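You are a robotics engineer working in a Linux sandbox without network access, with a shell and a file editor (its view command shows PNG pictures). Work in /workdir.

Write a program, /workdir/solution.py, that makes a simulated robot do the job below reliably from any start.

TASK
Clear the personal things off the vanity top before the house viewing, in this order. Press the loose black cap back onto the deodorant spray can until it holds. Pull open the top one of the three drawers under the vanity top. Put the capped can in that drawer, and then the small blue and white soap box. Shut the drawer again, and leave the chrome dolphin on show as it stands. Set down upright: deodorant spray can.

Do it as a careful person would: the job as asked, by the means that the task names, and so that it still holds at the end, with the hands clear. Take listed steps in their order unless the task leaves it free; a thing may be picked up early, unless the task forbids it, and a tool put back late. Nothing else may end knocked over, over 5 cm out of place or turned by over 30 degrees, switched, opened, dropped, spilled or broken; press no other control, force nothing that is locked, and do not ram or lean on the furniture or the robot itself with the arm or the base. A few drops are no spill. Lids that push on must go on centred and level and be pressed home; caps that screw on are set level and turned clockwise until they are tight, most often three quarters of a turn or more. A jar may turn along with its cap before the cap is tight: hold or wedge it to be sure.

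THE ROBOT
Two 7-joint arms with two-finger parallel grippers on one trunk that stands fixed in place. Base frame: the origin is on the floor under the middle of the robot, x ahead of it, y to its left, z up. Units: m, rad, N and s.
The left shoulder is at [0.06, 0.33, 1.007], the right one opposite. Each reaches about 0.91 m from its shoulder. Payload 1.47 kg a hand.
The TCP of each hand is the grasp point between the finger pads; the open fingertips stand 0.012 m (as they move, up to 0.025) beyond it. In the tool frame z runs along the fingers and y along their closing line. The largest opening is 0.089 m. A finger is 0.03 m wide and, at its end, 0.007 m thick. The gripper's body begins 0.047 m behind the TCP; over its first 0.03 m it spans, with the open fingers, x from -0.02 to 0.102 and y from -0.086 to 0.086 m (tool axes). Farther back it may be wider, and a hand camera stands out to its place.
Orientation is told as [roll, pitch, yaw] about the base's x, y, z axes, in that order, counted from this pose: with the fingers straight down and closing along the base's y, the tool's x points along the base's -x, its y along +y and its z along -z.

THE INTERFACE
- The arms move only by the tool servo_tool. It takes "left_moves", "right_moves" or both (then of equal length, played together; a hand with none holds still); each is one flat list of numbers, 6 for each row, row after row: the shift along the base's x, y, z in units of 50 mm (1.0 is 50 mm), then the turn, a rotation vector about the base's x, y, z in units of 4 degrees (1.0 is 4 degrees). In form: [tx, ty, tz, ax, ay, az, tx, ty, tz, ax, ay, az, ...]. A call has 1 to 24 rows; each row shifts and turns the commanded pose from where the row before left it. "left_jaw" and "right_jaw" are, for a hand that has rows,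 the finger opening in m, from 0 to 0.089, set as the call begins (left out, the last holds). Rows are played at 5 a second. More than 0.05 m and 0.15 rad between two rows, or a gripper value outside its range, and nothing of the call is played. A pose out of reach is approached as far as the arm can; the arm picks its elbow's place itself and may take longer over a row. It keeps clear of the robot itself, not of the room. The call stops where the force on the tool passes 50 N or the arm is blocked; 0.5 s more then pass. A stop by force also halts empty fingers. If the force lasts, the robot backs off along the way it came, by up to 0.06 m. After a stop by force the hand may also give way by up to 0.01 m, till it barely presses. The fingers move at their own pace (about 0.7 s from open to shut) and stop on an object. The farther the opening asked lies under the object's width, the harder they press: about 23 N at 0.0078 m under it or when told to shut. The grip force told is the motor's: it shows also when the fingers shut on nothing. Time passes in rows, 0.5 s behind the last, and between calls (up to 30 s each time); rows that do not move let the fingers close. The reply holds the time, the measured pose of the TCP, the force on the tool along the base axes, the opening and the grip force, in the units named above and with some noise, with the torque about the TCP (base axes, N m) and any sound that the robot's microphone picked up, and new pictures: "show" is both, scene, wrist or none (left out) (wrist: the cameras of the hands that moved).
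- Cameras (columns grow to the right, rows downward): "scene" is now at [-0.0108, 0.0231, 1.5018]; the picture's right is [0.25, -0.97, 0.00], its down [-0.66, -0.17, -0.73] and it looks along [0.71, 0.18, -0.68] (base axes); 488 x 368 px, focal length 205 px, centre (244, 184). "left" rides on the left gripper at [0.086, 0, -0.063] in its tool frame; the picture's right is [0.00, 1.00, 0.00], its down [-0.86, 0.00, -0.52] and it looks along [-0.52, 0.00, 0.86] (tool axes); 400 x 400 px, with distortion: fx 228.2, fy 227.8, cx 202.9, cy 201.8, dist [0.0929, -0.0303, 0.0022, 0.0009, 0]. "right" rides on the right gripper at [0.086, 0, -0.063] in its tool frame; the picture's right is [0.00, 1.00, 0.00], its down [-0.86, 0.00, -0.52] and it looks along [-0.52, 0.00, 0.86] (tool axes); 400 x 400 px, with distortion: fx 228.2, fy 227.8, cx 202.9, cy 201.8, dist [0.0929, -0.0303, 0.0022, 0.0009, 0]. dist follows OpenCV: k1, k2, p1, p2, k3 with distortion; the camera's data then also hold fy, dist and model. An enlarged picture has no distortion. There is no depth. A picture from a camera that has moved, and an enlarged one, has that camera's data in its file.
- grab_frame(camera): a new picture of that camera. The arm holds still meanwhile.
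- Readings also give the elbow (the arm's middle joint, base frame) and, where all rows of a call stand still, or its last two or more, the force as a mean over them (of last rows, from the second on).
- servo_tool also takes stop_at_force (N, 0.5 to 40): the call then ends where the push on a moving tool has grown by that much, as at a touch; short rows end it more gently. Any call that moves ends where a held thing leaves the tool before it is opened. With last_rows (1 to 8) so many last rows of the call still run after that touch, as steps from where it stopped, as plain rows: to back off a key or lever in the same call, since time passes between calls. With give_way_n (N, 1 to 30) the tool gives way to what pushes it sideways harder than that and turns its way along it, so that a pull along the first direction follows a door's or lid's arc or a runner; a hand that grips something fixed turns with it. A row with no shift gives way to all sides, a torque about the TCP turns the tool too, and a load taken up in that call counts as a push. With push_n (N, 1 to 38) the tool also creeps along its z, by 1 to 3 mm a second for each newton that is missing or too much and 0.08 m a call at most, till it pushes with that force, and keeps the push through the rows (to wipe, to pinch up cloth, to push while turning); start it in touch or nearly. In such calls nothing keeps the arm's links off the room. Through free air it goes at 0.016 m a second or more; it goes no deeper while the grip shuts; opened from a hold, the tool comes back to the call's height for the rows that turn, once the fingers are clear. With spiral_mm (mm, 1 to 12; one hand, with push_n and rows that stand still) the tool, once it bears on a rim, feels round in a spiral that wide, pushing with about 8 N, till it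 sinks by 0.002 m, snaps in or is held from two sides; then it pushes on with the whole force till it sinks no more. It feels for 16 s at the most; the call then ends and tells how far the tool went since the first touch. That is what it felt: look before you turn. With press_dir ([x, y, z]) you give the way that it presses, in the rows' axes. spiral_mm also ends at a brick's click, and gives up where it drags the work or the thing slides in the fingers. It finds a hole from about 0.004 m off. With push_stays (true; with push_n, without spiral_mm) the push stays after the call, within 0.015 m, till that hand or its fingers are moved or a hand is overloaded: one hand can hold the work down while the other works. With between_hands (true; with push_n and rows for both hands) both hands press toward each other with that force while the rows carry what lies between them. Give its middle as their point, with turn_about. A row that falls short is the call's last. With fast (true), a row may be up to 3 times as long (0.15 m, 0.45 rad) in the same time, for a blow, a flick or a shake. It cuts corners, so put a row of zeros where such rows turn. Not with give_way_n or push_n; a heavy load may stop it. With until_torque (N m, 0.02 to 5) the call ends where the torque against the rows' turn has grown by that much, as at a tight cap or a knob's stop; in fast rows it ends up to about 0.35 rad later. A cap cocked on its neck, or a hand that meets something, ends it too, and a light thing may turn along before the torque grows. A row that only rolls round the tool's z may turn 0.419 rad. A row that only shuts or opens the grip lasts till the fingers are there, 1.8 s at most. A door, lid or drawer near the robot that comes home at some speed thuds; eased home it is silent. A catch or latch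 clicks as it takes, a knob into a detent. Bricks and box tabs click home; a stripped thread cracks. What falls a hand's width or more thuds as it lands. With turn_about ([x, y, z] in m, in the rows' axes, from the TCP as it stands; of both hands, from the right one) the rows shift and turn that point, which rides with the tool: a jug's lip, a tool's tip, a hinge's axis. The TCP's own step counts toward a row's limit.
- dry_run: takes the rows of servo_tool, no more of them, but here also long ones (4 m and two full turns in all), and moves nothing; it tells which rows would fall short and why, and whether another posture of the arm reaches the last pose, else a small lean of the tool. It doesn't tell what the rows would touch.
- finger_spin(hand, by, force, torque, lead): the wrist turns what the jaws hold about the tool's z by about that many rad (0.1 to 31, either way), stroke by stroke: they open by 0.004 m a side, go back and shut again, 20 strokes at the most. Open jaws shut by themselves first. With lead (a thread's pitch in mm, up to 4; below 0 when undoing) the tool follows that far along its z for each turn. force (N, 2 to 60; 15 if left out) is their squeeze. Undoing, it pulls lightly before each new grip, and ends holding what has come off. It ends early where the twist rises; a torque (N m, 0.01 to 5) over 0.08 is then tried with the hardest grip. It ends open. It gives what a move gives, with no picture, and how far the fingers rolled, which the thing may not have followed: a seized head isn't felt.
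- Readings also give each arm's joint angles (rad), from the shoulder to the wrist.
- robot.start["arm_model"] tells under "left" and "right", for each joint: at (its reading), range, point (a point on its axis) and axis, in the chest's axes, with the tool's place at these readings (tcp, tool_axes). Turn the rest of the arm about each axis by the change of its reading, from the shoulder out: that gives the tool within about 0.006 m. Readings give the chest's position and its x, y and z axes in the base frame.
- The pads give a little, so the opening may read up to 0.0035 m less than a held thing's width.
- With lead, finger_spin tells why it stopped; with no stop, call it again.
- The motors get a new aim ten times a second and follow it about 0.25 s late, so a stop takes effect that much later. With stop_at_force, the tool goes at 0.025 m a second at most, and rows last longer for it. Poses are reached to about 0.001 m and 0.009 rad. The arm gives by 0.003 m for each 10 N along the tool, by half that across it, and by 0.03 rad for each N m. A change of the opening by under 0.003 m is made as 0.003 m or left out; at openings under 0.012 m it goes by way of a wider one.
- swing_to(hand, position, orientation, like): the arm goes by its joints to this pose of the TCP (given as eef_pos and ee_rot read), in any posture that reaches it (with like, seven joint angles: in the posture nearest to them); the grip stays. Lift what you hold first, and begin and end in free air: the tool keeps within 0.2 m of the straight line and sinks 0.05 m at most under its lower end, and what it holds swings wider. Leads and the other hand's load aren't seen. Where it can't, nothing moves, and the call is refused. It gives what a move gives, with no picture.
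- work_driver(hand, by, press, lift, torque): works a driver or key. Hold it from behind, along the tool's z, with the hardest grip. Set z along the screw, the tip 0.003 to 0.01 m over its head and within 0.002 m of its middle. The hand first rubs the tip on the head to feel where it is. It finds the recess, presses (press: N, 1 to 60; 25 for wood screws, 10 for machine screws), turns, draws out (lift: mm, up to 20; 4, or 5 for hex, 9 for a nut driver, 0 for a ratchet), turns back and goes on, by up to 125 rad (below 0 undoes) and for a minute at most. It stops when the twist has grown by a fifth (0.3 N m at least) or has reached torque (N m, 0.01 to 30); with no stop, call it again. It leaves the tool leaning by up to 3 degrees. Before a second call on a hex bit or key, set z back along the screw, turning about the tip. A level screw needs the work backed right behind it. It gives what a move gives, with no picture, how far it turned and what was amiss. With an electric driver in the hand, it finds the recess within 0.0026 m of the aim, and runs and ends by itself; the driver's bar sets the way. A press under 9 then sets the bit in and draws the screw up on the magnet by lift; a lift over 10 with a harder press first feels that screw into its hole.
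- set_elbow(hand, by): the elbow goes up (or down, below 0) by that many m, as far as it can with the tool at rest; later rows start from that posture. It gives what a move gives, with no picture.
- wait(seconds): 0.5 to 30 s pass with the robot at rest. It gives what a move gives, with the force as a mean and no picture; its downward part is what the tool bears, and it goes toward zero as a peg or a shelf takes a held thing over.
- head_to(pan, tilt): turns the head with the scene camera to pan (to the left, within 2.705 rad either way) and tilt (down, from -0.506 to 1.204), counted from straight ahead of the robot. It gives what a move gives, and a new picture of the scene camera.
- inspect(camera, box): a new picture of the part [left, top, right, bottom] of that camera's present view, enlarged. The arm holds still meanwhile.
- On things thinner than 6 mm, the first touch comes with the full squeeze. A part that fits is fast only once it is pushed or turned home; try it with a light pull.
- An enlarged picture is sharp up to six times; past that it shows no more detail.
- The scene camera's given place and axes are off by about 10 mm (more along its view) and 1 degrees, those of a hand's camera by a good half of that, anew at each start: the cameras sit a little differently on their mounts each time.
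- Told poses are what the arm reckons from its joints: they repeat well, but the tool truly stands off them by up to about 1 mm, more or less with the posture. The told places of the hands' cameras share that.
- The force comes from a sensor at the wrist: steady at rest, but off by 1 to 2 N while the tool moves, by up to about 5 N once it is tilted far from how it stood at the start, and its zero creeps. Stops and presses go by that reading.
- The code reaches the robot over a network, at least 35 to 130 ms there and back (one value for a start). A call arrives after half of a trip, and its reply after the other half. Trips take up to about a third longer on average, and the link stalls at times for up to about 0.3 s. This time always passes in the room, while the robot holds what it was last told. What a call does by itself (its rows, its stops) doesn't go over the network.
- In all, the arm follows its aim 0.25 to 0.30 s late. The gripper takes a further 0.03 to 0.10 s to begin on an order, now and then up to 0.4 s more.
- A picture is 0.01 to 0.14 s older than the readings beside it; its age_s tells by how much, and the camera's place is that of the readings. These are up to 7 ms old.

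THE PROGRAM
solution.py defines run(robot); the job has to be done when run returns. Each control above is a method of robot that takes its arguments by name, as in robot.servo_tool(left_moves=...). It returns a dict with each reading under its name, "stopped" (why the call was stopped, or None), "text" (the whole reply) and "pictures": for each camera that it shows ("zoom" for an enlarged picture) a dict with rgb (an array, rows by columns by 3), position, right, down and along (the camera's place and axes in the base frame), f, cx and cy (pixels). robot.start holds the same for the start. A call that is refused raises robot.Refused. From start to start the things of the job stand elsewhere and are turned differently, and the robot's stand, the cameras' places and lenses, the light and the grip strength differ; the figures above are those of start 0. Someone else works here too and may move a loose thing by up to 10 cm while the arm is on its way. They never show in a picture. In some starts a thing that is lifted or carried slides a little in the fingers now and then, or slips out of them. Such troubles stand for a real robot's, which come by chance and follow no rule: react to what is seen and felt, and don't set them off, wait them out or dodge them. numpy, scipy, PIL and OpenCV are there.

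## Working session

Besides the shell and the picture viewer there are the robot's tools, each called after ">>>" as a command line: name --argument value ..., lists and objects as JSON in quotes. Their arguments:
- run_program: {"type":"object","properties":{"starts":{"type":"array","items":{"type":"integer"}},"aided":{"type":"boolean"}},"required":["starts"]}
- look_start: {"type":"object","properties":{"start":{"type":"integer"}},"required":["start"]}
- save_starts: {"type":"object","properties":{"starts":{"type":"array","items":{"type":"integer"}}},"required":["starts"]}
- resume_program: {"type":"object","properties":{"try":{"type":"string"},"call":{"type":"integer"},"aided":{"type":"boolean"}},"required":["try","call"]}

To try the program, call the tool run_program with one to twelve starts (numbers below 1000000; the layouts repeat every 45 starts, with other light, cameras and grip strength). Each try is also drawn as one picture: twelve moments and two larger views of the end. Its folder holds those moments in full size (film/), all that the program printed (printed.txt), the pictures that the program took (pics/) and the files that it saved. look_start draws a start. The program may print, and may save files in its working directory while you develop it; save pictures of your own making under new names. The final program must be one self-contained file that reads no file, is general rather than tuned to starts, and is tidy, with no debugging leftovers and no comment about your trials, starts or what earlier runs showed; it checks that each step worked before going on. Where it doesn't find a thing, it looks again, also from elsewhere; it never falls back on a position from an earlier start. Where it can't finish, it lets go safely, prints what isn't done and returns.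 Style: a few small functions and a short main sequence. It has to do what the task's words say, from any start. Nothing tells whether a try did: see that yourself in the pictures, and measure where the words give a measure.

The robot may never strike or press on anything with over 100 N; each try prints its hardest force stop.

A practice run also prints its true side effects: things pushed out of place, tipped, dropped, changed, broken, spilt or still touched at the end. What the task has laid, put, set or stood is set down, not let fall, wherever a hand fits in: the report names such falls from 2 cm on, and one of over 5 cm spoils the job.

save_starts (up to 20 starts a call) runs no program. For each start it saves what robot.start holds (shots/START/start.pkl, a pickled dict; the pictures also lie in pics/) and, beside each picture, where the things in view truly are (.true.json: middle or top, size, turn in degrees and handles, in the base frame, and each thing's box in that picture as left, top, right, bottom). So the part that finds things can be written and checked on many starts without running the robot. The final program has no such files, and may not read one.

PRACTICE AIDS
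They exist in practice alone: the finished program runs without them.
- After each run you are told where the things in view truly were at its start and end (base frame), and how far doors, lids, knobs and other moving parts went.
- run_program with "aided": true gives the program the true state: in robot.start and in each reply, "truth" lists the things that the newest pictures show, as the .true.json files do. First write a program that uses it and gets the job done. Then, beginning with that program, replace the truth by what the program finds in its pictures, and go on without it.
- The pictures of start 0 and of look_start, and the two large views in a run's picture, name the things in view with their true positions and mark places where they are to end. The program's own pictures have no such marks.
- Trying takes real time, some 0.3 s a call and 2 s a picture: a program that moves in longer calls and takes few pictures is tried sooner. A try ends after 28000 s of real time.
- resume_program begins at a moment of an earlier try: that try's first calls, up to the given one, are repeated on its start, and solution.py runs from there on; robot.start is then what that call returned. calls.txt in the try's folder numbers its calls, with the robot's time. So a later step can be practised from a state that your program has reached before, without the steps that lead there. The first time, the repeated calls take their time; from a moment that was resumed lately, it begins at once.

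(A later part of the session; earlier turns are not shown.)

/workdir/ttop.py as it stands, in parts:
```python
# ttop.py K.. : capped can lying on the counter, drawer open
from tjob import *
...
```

View /workdir/v/a.png

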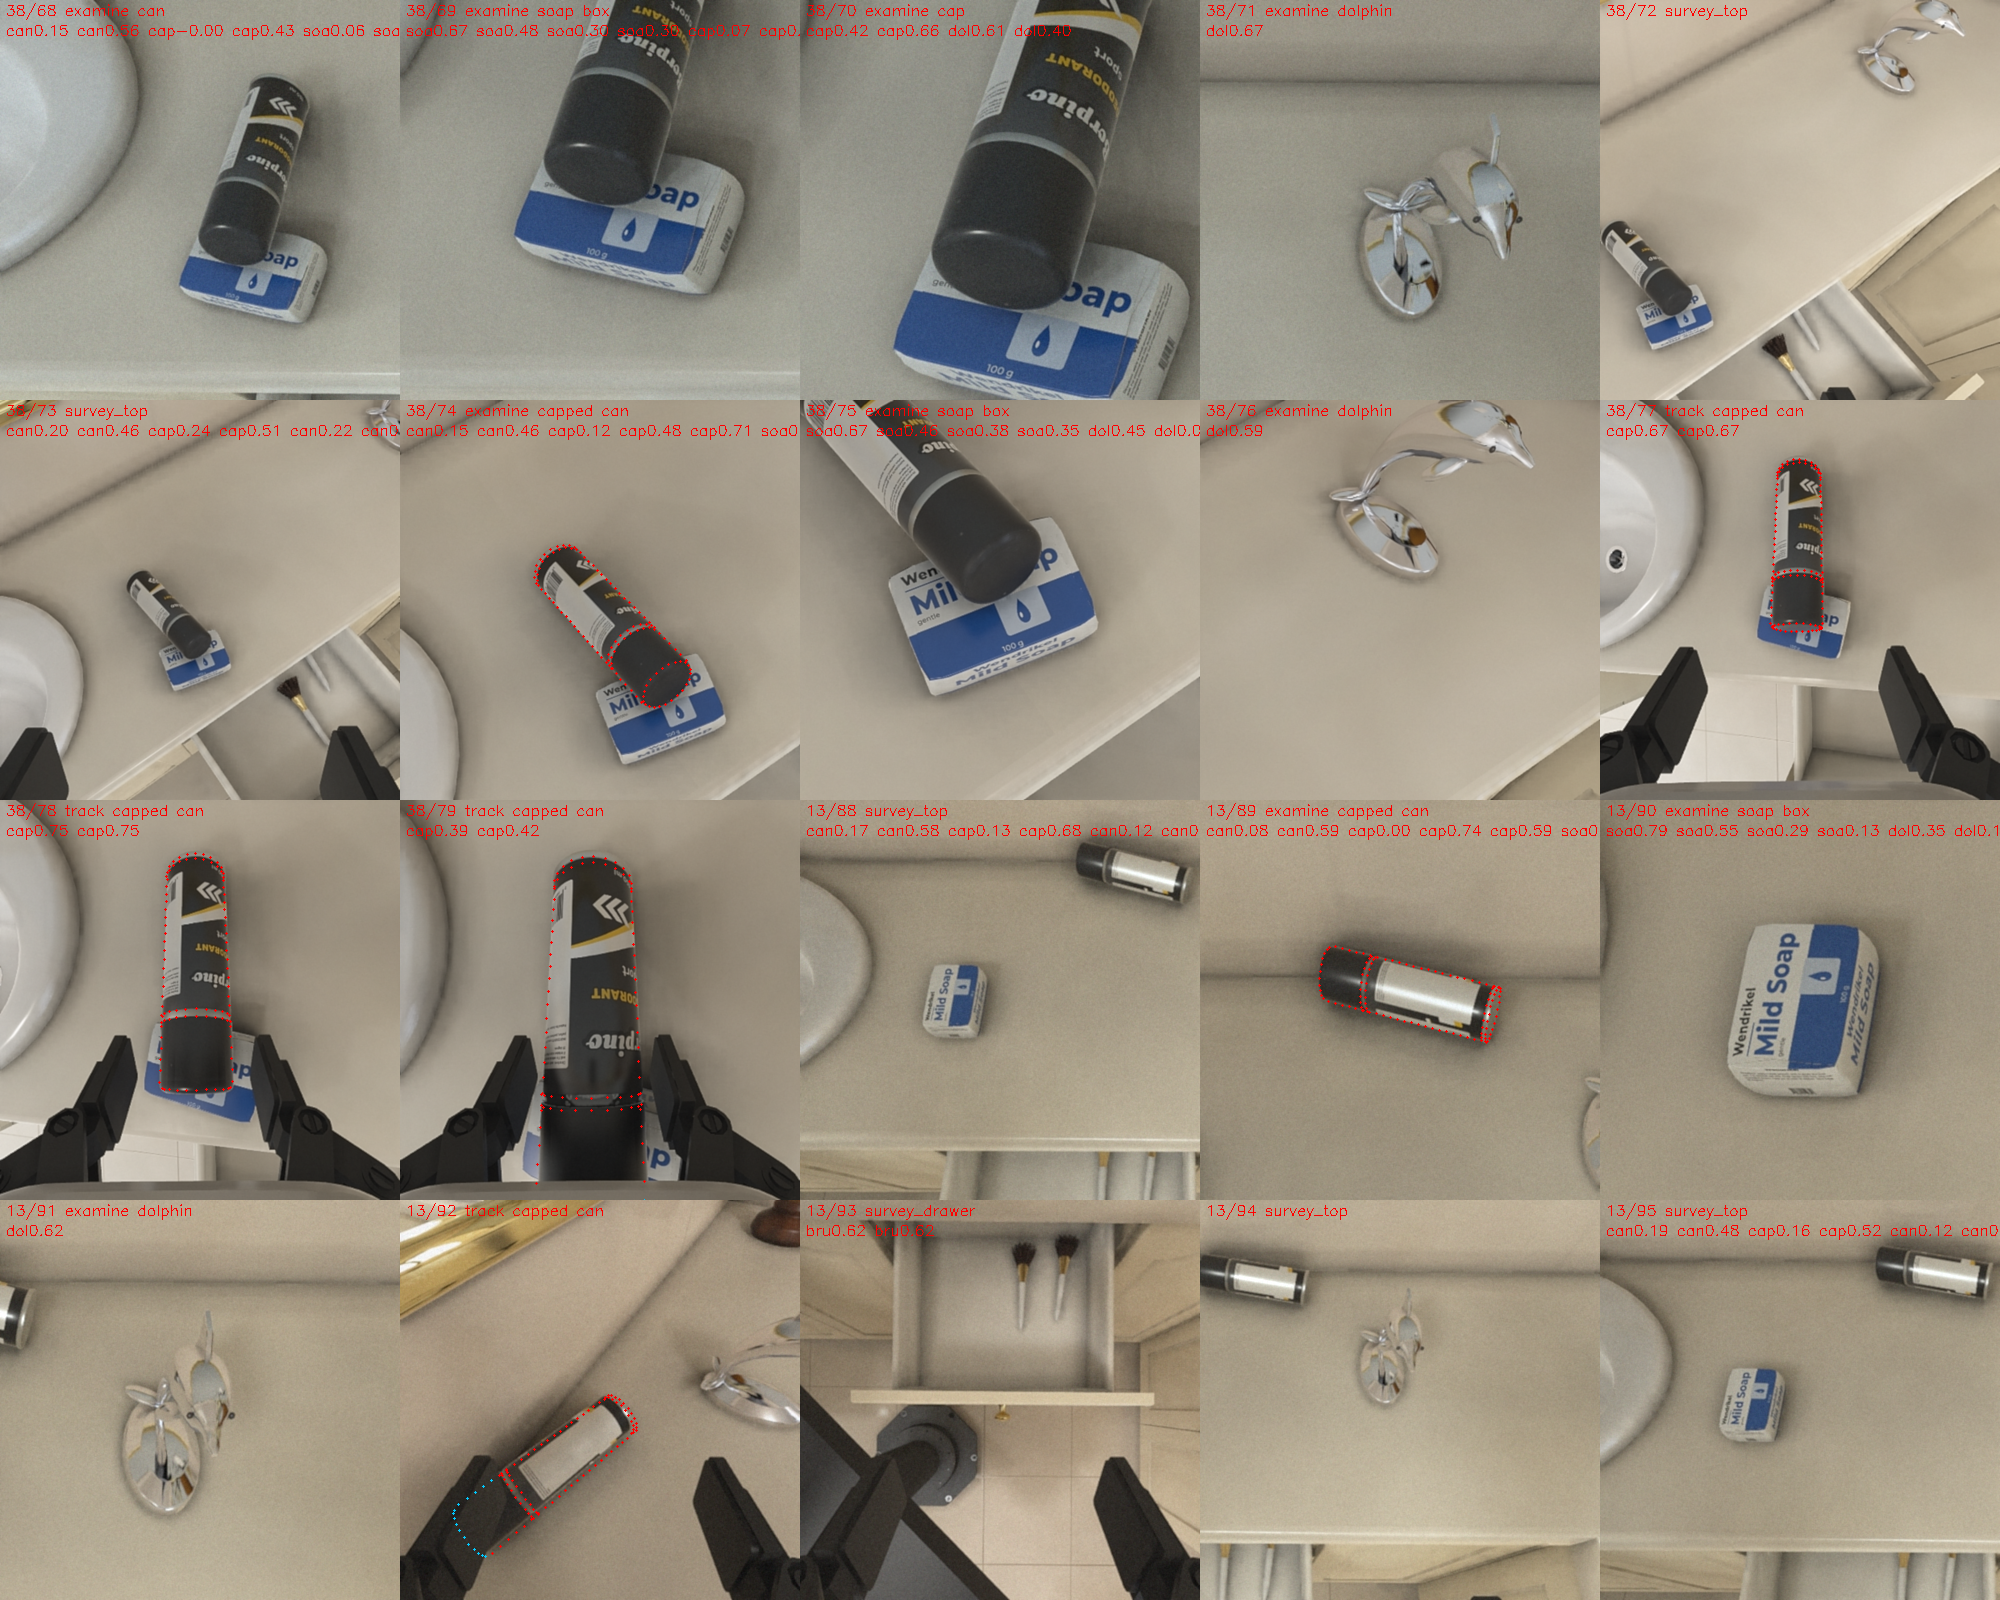

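```bash
cd /workdir; awk '$1>1020' runs/042_start13/notes.txt | grep -E "examine (capped )?can -> capped|drag|lower|push|STOP" | cut -c1-110 | sed 's/examine //; s/capped can//g' | head -100; cat ttop.py
```

```text
1030 #89  ->  [ 0.398 -0.099  0.85 ] 0.0 0.74 err [-5.  7.] tilt 90
1030 drag  ('left', 24.9, [1.15])
1097 lower -0.0013 [ 0.3  0.6 -1.3]
1101 push 5 [array([ 3.3,  0.8, -3.5])]
1133 #96 can ->  [ 0.399 -0.098  0.85 ] 0.0 0.61 err [-6.  6.] tilt 90
1133 drag  ('left', 24.4, [-0.0])
1204 lower -0.0007 [ 0.5  0.1 -0.7]
1210 STOP stopped in row 24 (left hand): the arm was blocked (forearm on something outside); the commanded pos
1210 push 5 [array([ 3.4,  0.7, -3.1])]
1294 #109  ->  [ 0.411 -0.13   0.85 ] -0.0 0.68 err [-6.  7.] tilt 90
1294 drag  ('left', 28.4, [0.0])
1357 lower -0.0017 [ 0.2 -1.  -1.7]
1361 push 5 [array([ 6.3, -1.3,  5.1])]
1444 #122  ->  [ 0.395 -0.087  0.85 ] 0.0 0.65 err [-7.  7.] tilt 90
1444 drag  ('left', 20.7, [-0.0])
1506 lower -0.002 [ 0.7  0.2 -2. ]
1511 push 5 [array([ 4.3,  0.8, -1.8])]
1512 push 5 [array([ 4.1,  0.9, -1.9])]
1543 #129  ->  [ 0.406 -0.024  0.85 ] 0.0 0.6 err [-5.  6.] tilt 90
1543 drag  ('left', 22.7, [-0.0])
1611 lower -0.0018 [ 1.1  0.  -1.8]
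1617 push 5 [array([ 3.8,  0.9, -2.2])]
1618 push 5 [array([ 5.5, -0.1,  0.9])]
1650 #136  ->  [ 0.421 -0.003  0.85 ] 0.0 0.61 err [-7.  5.] tilt 90
1650 drag  ('left', 25.1, [-0.0])
1718 lower -0.0012 [ 0.1 -1.  -1.2]
1724 push 5 [array([ 3.8,  0. , -0.9])]
1725 push 5 [array([ 4.5,  1.4, -1.6])]
1758 #143  ->  [0.422 0.063 0.85 ] 0.0 0.59 err [-6.  6.] tilt 90
1758 drag  ('left', 26.1, [-0.0])
1829 lower 0.0009 [0.  0.4 0.9]
1832 push 5 [array([ 4.9,  1.9, -1.6])]
1865 #150  ->  [0.423 0.075 0.85 ] 0.0 0.62 err [-5.  6.] tilt 90
1865 drag  ('left', 26.6, [-0.0])
1931 lower 0.0013 [-0.5  0.2  1.3]
1936 push 5 [array([ 4.9,  2. , -2.1])]
1969 #157  ->  [0.422 0.049 0.85 ] -0.0 0.61 err [-6.  6.] tilt 90
1969 drag  ('left', 26.2, [0.0])
2040 lower 0.0017 [ 0.3 -0.7  1.7]
2045 push 5 [array([ 4.7, -0.7, -0.4])]
2046 push 5 [array([ 4.6, -0.6, -0.6])]
2080 #164  ->  [0.42  0.101 0.85 ] 0.0 0.66 err [-5.  5.] tilt 90
2080 drag  ('left', 24.9, [-0.0])
2152 lower -0.0001 [ 0.   0.1 -0.1]
2156 push 5 [array([6.9, 1.3, 2.1])]
2188 #171  ->  [0.423 0.118 0.85 ] 0.0 0.61 err [-6.  6.] tilt 90
2188 drag  ('left', 26.5, [-0.0])
2258 lower 0.0001 [-0.2 -0.5  0.1]
2263 push 5 [array([ 4.8,  2.2, -2.2])]
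2294 #178  ->  [0.406 0.118 0.85 ] 0.0 0.58 err [-6.  5.] tilt 90
2294 drag  ('left', 19.6, [-0.0])
2367 lower -0.0017 [-0.3  0.1 -1.7]
2372 push 5 [array([ 8. , -1.7,  7.3])]
2373 push 5 [array([ 6. , -1.2,  5.7])]
2406 #185  ->  [0.418 0.127 0.85 ] 0.0 0.72 err [-5.  5.] tilt 90
2406 drag  ('left', 22.9, [-0.0])
2477 lower 0.0001 [-0.6 -0.5  0.1]
2483 push 5 [array([2.1, 5.9, 5. ])]
2484 push 5 [array([1.5, 4.9, 4.8])]
2515 #192  ->  [0.422 0.113 0.85 ] 0.0 0.66 err [-6.  5.] tilt 90
2515 drag  ('left', 26.8, [-0.0])
2588 lower -0.0 [-0.6 -0.  -0. ]
2593 push 5 [array([ 4.4,  1.9, -2.7])]
2594 push 5 [array([2.6, 4.4, 3.2])]
2678 #205  ->  [0.422 0.054 0.85 ] -0.0 0.65 err [-6.  5.] tilt 90
2678 drag  ('left', 26.2, [-0.0])
2742 lower 0.001 [ 0.3 -0.5  1. ]
2746 push 5 [array([ 4.4,  1.8, -2.4])]
2779 #212  ->  [0.423 0.044 0.85 ] 0.0 0.56 err [-6.  6.] tilt 90
2779 drag  ('left', 26.5, [-0.0])
2847 lower 0.0011 [-0.2  0.7  1.1]
2852 push 5 [array([ 2. ,  1.4, -0.3])]
2853 push 5 [array([ 4.4,  3.2, -0.4])]
2883 #219  ->  [ 0.422 -0.015  0.85 ] 0.0 0.61 err [-7.  6.] tilt 90
2883 drag  ('left', 26.5, [-0.0])
2953 lower -0.0013 [-0.4 -0.4 -1.3]
2959 push 5 [array([ 2.4, -0.4, -0.5])]
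2960 push 5 [array([ 3.6,  0.6, -1.9])]
2991 #226  ->  [0.422 0.042 0.85 ] -0.0 0.61 err [-6.  5.] tilt 90
2991 drag  ('left', 26.4, [0.0])
3063 lower 0.0006 [-0.6  0.7  0.6]
3068 push 5 [array([ 3.8,  0.3, -1. ])]
3069 push 5 [array([5.9, 0.6, 1.5])]
3102 #233  ->  [0.418 0.065 0.85 ] 0.0 0.65 err [-6.  5.] tilt 90
3102 drag  ('left', 24.0, [-0.0])
3171 lower -0.0009 [-0.1  0.8 -0.9]
3176 push 5 [array([ 3.3,  1.9, -0.4])]
3260 #246  ->  [0.422 0.044 0.85 ] 0.0 0.7 err [-7.  5.] tilt 90
3260 drag  ('left', 28.4, [-0.0])
3320 lower -0.0008 [-0.5  0.2 -0.8]
3324 push 5 [array([ 3.4,  1.4, -1. ])]
3411 #259  ->  [0.408 0.043 0.85 ] -0.0 0.72 err [-6.  4.] tilt 90
3411 drag  ('left', 21.0, [-0.0])
3469 lower 0.0005 [-0.4  0.1  0.5]
3473 push 5 [array([3.5, 5.4, 4.7])]
3504 #266  ->  [0.415 0.033 0.85 ] 0.0 0.59 err [-6.  5.] tilt 90
3504 drag  ('left', 23.4, [-0.0])
3572 lower 0.0006 [-0.5  0.3  0.6]
3577 push 5 [array([6.2, 1.3, 2.6])]
3578 push 5 [array([6. , 1.1, 3.8])]
# ttop.py K.. : capped can lying on the counter, drawer open
from tjob import *
import resource
resource.setrlimit(resource.RLIMIT_AS,(3*2**30,3*2**30))
for k in map(int,sys.argv[1:]):
    rng=np.random.default_rng(k);n='capped can'
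    for j in range(5):
        s=Sim(k);room=s.room;del room.things['cap'],room.things['can'];room.slide_to(room.travel())
        while 1:
            c=(rng.uniform(.06,.3),rng.uniform(-.35,.15));a=rng.uniform(0,6.283)
            p=room.vanity@shift(*c,TOP_Z)@turn(z=a)@resting(n,turn(y=np.pi/2))
            if clearance(n,p[None],room.loose())[0]>0.002: break
        room.things[n]=p;t=time.time()
        s.do(('stow',n))
        print(j,np.round(c,3),round(np.degrees(a)),s.out,f'{time.time()-t:.0f}s',resource.getrusage(0).ru_maxrss//1000,'MB',flush=True)
```

```bash
cd /workdir && ls && wc -l src/*.py && cat build.sh && cat src/g_job.py
```

```text
__pycache__
aided_main.py
build.sh
cal0.py
cal1.py
dev.py
devtail.py
dol.npy
dolcan.json
dolphins.json
dolposes.pkl
drop_tail.py
e1.py
e2.py
e3.py
ed.py
endstate.py
ev1.py
ev10.py
ev11.py
ev12.py
ev13.py
ev14.py
ev15.py
ev2.py
ev3.py
ev4.py
ev5.py
ev6.py
ev7.py
ev8.py
ev9.py
exp_tail.py
final.py
fing.py
geo.py
keep_clean.py
lib0.py
ml.py
mm.py
mont.py
o1.txt
o2.txt
p0.txt
p1.txt
pics
pm.py
rb.py
rb2.py
resume_tail.py
runs
shots
solution.py
src
src_old1
src_old2
src_old3
src_old4
src_old5
src_old6
src_old7
src_old8
src_old9
src_try28
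start0
stub_eyes.py
summ.py
t1.py
t10.py
t11.py
t12.py
t13.py
t14.py
t15.py
t16.py
t17.py
t18.py
t19.py
t2.py
t20.py
t21.py
t22.py
t23.py
t3.py
t4.py
t5.py
t6.py
t7.py
t8.py
t9.py
tbrush.py
tcap.py
tjob.py
tlean.py
tly.py
tplan.py
truthroom.py
tsoap.py
ttop.py
v
van.pkl
x1.py
x2.py
x3.py
x4.py
x5.py
x6.py
  134 src/a_base.py
   88 src/b_arm.py
  160 src/c_room.py
  466 src/d_plan.py
   55 src/e_body.py
  147 src/f_eyes.py
  252 src/f_find.py
  166 src/f_see.py
  366 src/g_job.py
 1834 total
#!/bin/sh
# build.sh [dev]: concatenate the parts into solution.py
cd /workdir
python - "$1" <<'P'
import sys
parts='a_base b_arm c_room d_plan e_body f_see f_find f_eyes g_job'.split()
s='\n\n\n'.join(open(f'src/{p}.py').read().strip('\n') for p in parts)+'\n'
open('final.py','w').write(s)
open('solution.py','w').write(s+(open('devtail.py').read() if sys.argv[1] else ''))
P


# ---------------------------------------------------------------- handling

Load = namedtuple("Load", "name hold")  # a held thing, and the tool's pose relative to it


class Hands:
    """Moves one hand at a time and remembers the way that it came, to back out along it."""

    def __init__(self, robot):
        self.body, self.room = Body(robot), Room()
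        self.plan, self.eyes = Planner(self.body.arms, self.room), Eyes(self.body, self.room)
        self.hand, self.load, self.way_in, self.way_carried = "right", None, [], []

    def pose(self):
        return self.body.pose(self.hand)

    def move(self, goal, step=0.03, **options):
        """A straight move; returns why it was stopped, if it was."""
        stopped = self.body.move(self.hand, goal, step, **options)
        empty = self.load and self.body.width(self.hand) < 0.4 * min(SIZES[self.load.name])
        if self.load and (empty or "left the tool" in (stopped or "")):
            name, self.load, self.way_in, self.way_carried = self.load.name, None, [], []
            raise Slipped(f"the {name} slipped out of the fingers")
        return stopped

    def go(self, goal, step=0.03, slack=0.0, **options):
        """A straight move that must arrive; it may end at a touch only within the slack of the goal."""
        (self.way_carried if self.load else self.way_in).append(self.pose())
        stopped = self.move(goal, step, **options)
        if not stopped and 0.0015 < gap(self.pose(), goal) < 0.02:
            stopped = self.move(goal, step, **options)
        if gap(self.pose(), goal) > (slack if stopped else 0.006):
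            self.plan.snags[self.hand].append(self.body.joints(self.hand))
            raise Failed(stopped or "a move fell short")
        if stopped:
            self.move(self.pose() @ shift(z=-0.003))

    def lower(self, pose, above):
        """Sink from above the pose to the first touch; returns how far over the pose that came."""
        self.go(shift(z=above) @ pose, 0.01, stop_at_force=6)
        touched = self.move(shift(z=-0.01) @ pose, 0.003, stop_at_force=2.5)
        if touched and self.pose()[2, 3] > pose[2, 3] + 0.006:
            touched = self.move(shift(z=-0.01) @ pose, 0.003, stop_at_force=4)
        return self.pose()[2, 3] - pose[2, 3] if touched else np.inf

    def rise(self):
        self.way_in = []
        if self.pose()[2, 3] < FREE_Z - 0.01:
            self.move(at_height(self.pose(), FREE_Z))

    def swing(self, hand, q):
        for posture in self.plan.route(hand, self.body.joints(hand), q) if self.room.vanity is not None else [q]:
            self.body.swing(hand, posture)

    def park(self, hand):
        if self.body.joints(hand)[0] > -1.6:
            self.swing(hand, np.r_[-1.9, FOLDED, self.body.joints(hand)[6]])

    def arrive(self, plan, jaw=OPEN):
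        """Bring the plan's hand to its first pose, with the other arm out of the way."""
        if plan is None:
            raise Failed("no way to reach it was found")
        self.rise()
        self.hand = plan.hand
        self.park(HANDS[plan.hand == "left"])
        self.swing(plan.hand, plan.posture)
        self.body.grip(plan.hand, jaw)
        self.go(plan.poses["back"])

    def release(self, jaw):
        self.load, self.way_in, self.way_carried = None, [], []
        self.body.grip(self.hand, jaw)

    def back_out(self):
        """Put what is held back where it came from, and raise the hand the way that it went in."""
        way_in, load = self.way_in, self.load
        if load:
            pick, *way = self.way_carried
            for pose in way[::-1] + [shift(z=0.03) @ pick]:
                self.move(pose, 0.02, stop_at_force=10)
            self.move(shift(z=-0.01) @ pick, 0.003, stop_at_force=4)
            self.room.note(load.name, pick @ np.linalg.inv(load.hold))
            self.release(JAW[load.name])
        for pose in way_in[::-1]:
            self.move(pose, 0.02)
        self.rise()

    def take(self, name, plan):
        """Close in on a thing, looking at it on the way, grip it and lift it."""
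        hold = plan and np.linalg.inv(self.room.things[name]) @ plan.poses["pick"]
        self.arrive(plan)
        pick = self.eyes.track(self.hand, name) @ hold
        self.body.grip(self.hand, JAW[name])
        self.go(pick @ shift(z=-0.06), 0.02)
        self.go(self.eyes.track(self.hand, name) @ hold, 0.01, slack=0.005, stop_at_force=4)
        if gap(self.eyes.track(self.hand, name) @ hold, self.pose()) > 0.01:
            raise Failed(f"the {name} is not between the fingers")
        across = 2 * RADIUS if name in ROUND and abs(hold[2, 1]) < 0.5 else np.abs(hold[:3, 1]) @ SIZES[name]
        if abs(self.body.grip(self.hand, 0.0) + 0.002 - across) > 0.007:
            self.body.grip(self.hand, JAW[name])
            raise Failed(f"the fingers did not close on the {name}")
        self.load = Load(name, hold)
        del self.room.things[name]
        for pose in (shift(z=0.035) @ self.pose(), *plan.poses["way"][:-1]):
            if gap(pose, self.pose()) > 0.01:
                self.go(pose, 0.02)

    def set_on(self, plan, find_foot, slacks):
        """Carry the load over the point that find_foot gives and lower it until it stands there.

        A load that has slid down in the fingers touches early: each try allows one of the slacks for that.
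        """
        name, hold = self.load
        planned_foot = foot(name, plan.poses["place"] @ np.linalg.inv(hold))
        for slack in slacks:
            self.go(plan.poses["way"][-1], 0.025)
            place = shifted(plan.poses["place"], find_foot() - planned_foot)
            over = at_height(place, max(plan.poses["over"][2, 3], place[2, 3] + HOVER))
            self.go(over, 0.02)
            if self.lower(place, HOVER) < slack:
                return
            self.go(over, 0.02)
        raise Failed(f"the {name} did not come down where it should")

    def bring(self, name, plan):
        """Take a thing to the plan's goal and leave it there."""
        self.take(name, plan)
        goal = plan.poses["goal"]
        self.set_on(plan, lambda: (*foot(name, goal)[:2], FLOOR_Z if in_drawer(goal) else TOP_Z), [0.048])
        leave = self.pose() @ np.linalg.inv(plan.poses["place"]) @ plan.poses["leave"]
        self.release(JAW[name])
        self.room.note(name, goal)
        self.move(leave, 0.02)
        self.move(shift(z=0.1) @ leave, 0.015)
        self.rise()

    def press(self, force, by=(0, 0, 0)):
        """Bear down with this force, draw the hand along if asked to, and take the weight off again."""
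        count = int(1 + np.linalg.norm(by) / 0.005)
        rows = [np.zeros(6)] * 9 + [np.r_[by, 0, 0, 0] / count] * count
        self.body.play(self.hand, rows, push_n=force, press_dir=[0, 0, -1])
        self.body.play(self.hand, [(0, 0, force * 0.00025, 0, 0, 0)])

    def bear_on(self, name, plan, force):
        """Lay the shut fingertips on top of a thing, press on it and draw it along as planned."""
        hold = plan and np.linalg.inv(self.room.things[name]) @ plan.poses["touch"]
        self.arrive(plan)
        touch = self.eyes.track(self.hand, name) @ hold
        stroke = difference(plan.poses["touch"], plan.poses["end"])[0]
        self.plan.drags.append((middle(name, self.room.things[name]), unit(stroke)))
        self.body.grip(self.hand, 0.0)
        if self.lower(touch, 0.025) > 0.008 + 0.015 * rolling(name, self.room.things[name]) and name != "cap":
            raise Failed(f"the fingers did not meet the {name}")
        self.press(force, stroke)
        self.move(shift(z=0.02) @ self.pose(), 0.02)
        self.move(plan.poses["leave"], 0.02)
        self.rise()

    def slide_drawer(self, target):
        """One stroke of the drawer toward the target; its last bit home goes by touch."""
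        room, plan = self.room, self.plan.slide(target)
        self.arrive(plan, 0.06)
        self.go(plan.poses["grip"], 0.01, slack=0.012, stop_at_force=5)
        if not 0.012 < self.body.grip(self.hand, 0.0) < 0.036:
            self.body.grip(self.hand, 0.06)
            raise Failed("the fingers did not close on the drawer")
        first, stroke = self.pose(), room.pulled(plan.poses["grip"], plan.poses["end"])
        stroke = max(stroke, 0.012 - room.out)
        self.move(shift(*-stroke * room.vanity[:3, 0]) @ first, 0.01, give_way_n=5)
        if target == 0 and room.out + room.pulled(first, self.pose()) < 0.02:
            self.move(shift(*0.03 * room.vanity[:3, 0]) @ self.pose(), 0.0006, stop_at_force=5)
        room.slide_to(room.out + room.pulled(first, self.pose()))
        leave = self.pose() @ np.linalg.inv(plan.poses["end"]) @ plan.poses["leave"]
        self.release(0.06)
        self.move(leave, 0.02)
        self.rise()


# ---------------------------------------------------------------- the job

class Job(Hands):
    """Each step looks first. It returns True once it sees its part done; else it does the next thing needed."""

    pressed_home, last_moved, brush_tries = False, None, 5

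    def survey(self, *enough):
        """Look over the top, from other sides too, until the dolphin and one set of things have been found."""
        room = self.room
        for k, (y, swerve) in enumerate(((-0.13, 0.0), (0.0, -0.6), (-0.25, 0.6))):
            self.arrive(self.plan.view(apply(room.vanity, (0.25, y, 0.92)), 0.5, room.ahead() + swerve, 0.85))
            if k == 0:
                room.forget_top()
            self.eyes.survey_top(self.hand)
            missing = min((set(names) - set(room.things) for names in enough), key=len)
            if not missing and "dolphin" in room.things:
                break
        if missing:
            raise Stuck("not found: " + ", ".join(missing))

    def look_closer(self, name, headings, tilt):
        """Examine a thing from close by, looking along whichever of the headings is handiest."""
        pose = self.room.things[name]
        self.arrive(cheapest(self.plan.view(middle(name, pose), 0.3, way, tilt) for way in headings))
        self.eyes.examine(self.hand, name, pose, [name])

    def look_in_drawer(self, names):
        """Look into the drawer for the things that aren't on the top; at a fallen can also from the side."""
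        room, left_at = self.room, self.room.things.get("capped can", np.eye(4))
        names = [name for name in names if name not in room.things or in_drawer(room.things[name])]
        room.things.pop("brush", None)
        for tilt in (0.55, 0.8):
            self.arrive(self.plan.view(apply(room.vanity, (-0.03, 0, FLOOR_Z)), 0.5, room.ahead(), tilt))
            for name in names:
                room.things.pop(name, None)
            self.eyes.survey_drawer(self.hand, names)
            names = [name for name in names if name not in room.things]
            if not names:
                break
        if gap(room.things.get("capped can", left_at), left_at) > 0.01:
            x, y, _ = room.place("capped can")
            across = heading((x + room.out - 0.05, y + np.copysign(0.1, y)))
            self.look_closer("capped can", [room.ahead() + across], 0.8)

    def look_at_drawers(self):
        self.arrive(self.plan.view(self.room.knob()[:3, 3], 0.4, self.room.ahead(), 0.75))

    def bring_near(self, name, direct=None):
        """Set a thing down at a handier place on the top, unless the direct plan is as good; or draw it along."""
        pose = self.room.things[name]
        if name in ("cap", "can") and lying(pose):  # to tell its ends apart
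            swerve, tilt = (0.0, 0.95) if name == "cap" else (np.pi / 2, 0.6)
            self.look_closer(name, [heading(way * pose[:3, 2]) + swerve for way in (1, -1)], tilt)
        for stance in next_stances(name, self.room.things[name]):
            plan = self.plan.set_aside(name, stance)
            there = plan and gap(plan.poses["goal"], pose) < 0.03
            if direct and (there or not plan or plan.cost >= direct.cost):
                return self.bring(name, direct)
            if there and name == "soap box" and abs(plan.poses["goal"][:3, 0] @ pose[:3, 0]) > 0.95:
                raise Stuck("the hand does not fit into the drawer with the soap box")
            if plan and (name != "soap box" or plan.cost < 4):
                return self.bring(name, plan)
        if rolling(name, pose):
            return self.bear_on(name, self.plan.drag(name, *self.plan.rolling_strokes(name)), 5)
        if height(name, pose) > 0.1:
            raise Failed(f"the {name} is out of reach")
        self.bear_on(name, self.plan.drag(name, *self.plan.strokes(name)), 7)

    def find_drawers(self):
        for hand in HANDS:
            self.eyes.look(hand)
            self.park(hand)
        self.eyes.spot_vanity()
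        self.look_at_drawers()
        self.eyes.measure_vanity(self.hand)
        return True

    def cap_can(self):
        self.survey(("can", "cap"), ("capped can",))
        things = self.room.things
        if "capped can" in things and self.pressed_home:
            return True
        self.pressed_home = False
        if "capped can" in things:
            self.bear_on("capped can", self.plan.drag("capped can", np.zeros((1, 3)), np.zeros(1)), 30)
            self.pressed_home = True
            return False
        for name in ("can", "cap"):
            if not upright(things[name]):
                return self.bring_near(name)
        plan = self.plan.carry("cap", things["can"] @ shift(z=CAP_SEAT) @ TURNS, np.zeros(len(TURNS)), "can")
        if plan is None:
            self.last_moved = "cap" if self.last_moved == "can" or self.room.place("cap")[0] > 0.2 else "can"
            return self.bring_near(self.last_moved)
        return self.press_cap_on(plan)

    def press_cap_on(self, plan):
        """Set the cap on the can where the hand's camera sees it, and press until it is heard to snap."""
        def seat():
            return apply(self.eyes.track(self.hand, "can", self.load), (0, 0, CAP_SEAT))

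        self.take("cap", plan)
        self.body.heard = ""
        self.set_on(plan, seat, [0.006, 0.022])
        self.press(17)
        self.pressed_home = "snap" in self.body.heard
        self.release(JAW["cap"])
        self.room.note("capped can", self.room.things["can"])
        self.move(self.pose() @ shift(z=-0.07), 0.02)

    def open_drawer(self):
        if self.room.out > self.room.travel() - 0.012:
            return True
        self.slide_drawer(self.room.travel())

    def put_brush_back(self, pose, home):
        """Carry or draw a brush back that a falling thing has pushed aside; the can may have to make way."""
        room = self.room
        self.brush_tries -= 1
        room.clutter = [thing_solid("brush", other, 0.003) for other in room.brushes if other is not pose]
        room.things["brush"], home = room.drawer() @ pose, room.drawer() @ home
        offsets = around(np.zeros(3), 0.015, 0.015)
        costs = 50 * np.linalg.norm(offsets, axis=1)
        if plan := self.plan.carry("brush", spread_over(offsets, home[None]), costs):
            return self.bring("brush", plan)
        plan = self.plan.drag("brush", offsets + difference(room.things["brush"], home)[0], costs)
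        if plan is None and in_drawer(room.things.get("capped can", shift(z=TOP_Z))):
            return self.bring_near("capped can")
        self.bear_on("brush", plan, 4)

    def stow(self, *names):
        self.look_in_drawer(names)
        if self.room.strays() and self.brush_tries and not lying(self.room.things.get("capped can", np.eye(4))):
            return self.put_brush_back(*self.room.strays()[0])
        for name in names:
            pose = self.room.things.get(name)
            if pose is None or not in_drawer(pose):
                self.survey((name,))
            elif name == "soap box" or upright(pose):
                continue
            plan = self.plan.carry(name, *drawer_spots(self.room, name))
            if plan and (plan.cost < 5 or name in ROUND and upright(self.room.things[name])):
                return self.bring(name, plan)
            return self.bring_near(name, plan)
        return True

    def shut_drawer(self):
        if self.room.out < 0.01:
            self.look_at_drawers()
            self.eyes.measure_drawer(self.hand)
            if self.room.out < 0.01:
                return True
        self.slide_drawer(0.0)

    def attempt(self, step, *arguments):
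        """Repeat a step until it is done, backing out after any trouble. Returns why it is not done, or None."""
        patience = 8
        for _ in range(40):
            try:
                if step(*arguments):
                    return None
            except (Failed, self.body.robot.Refused) as trouble:
                with suppress(Failed):
                    self.back_out()
                self.rise()
                patience -= getattr(trouble, "weight", 1)
                if patience <= 0:
                    return str(trouble)
        return "no headway was made"


def run(robot):
    job = Job(robot)
    steps = [("find the drawers", job.find_drawers),
             ("cap the can", job.cap_can),
             ("open the drawer", job.open_drawer),
             ("put the can in", job.stow, "capped can"),
             ("put the soap box in", job.stow, "capped can", "soap box")]
    for done, (_, *step) in enumerate(steps):
        if trouble := job.attempt(*step):
            print(f"Not done ({trouble}):", ", ".join(what for what, *_ in steps[done:]))
            break
    if job.room.out and (trouble := job.attempt(job.shut_drawer)):
        print(f"Not done ({trouble}): shut the drawer")
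    job.rise()
```

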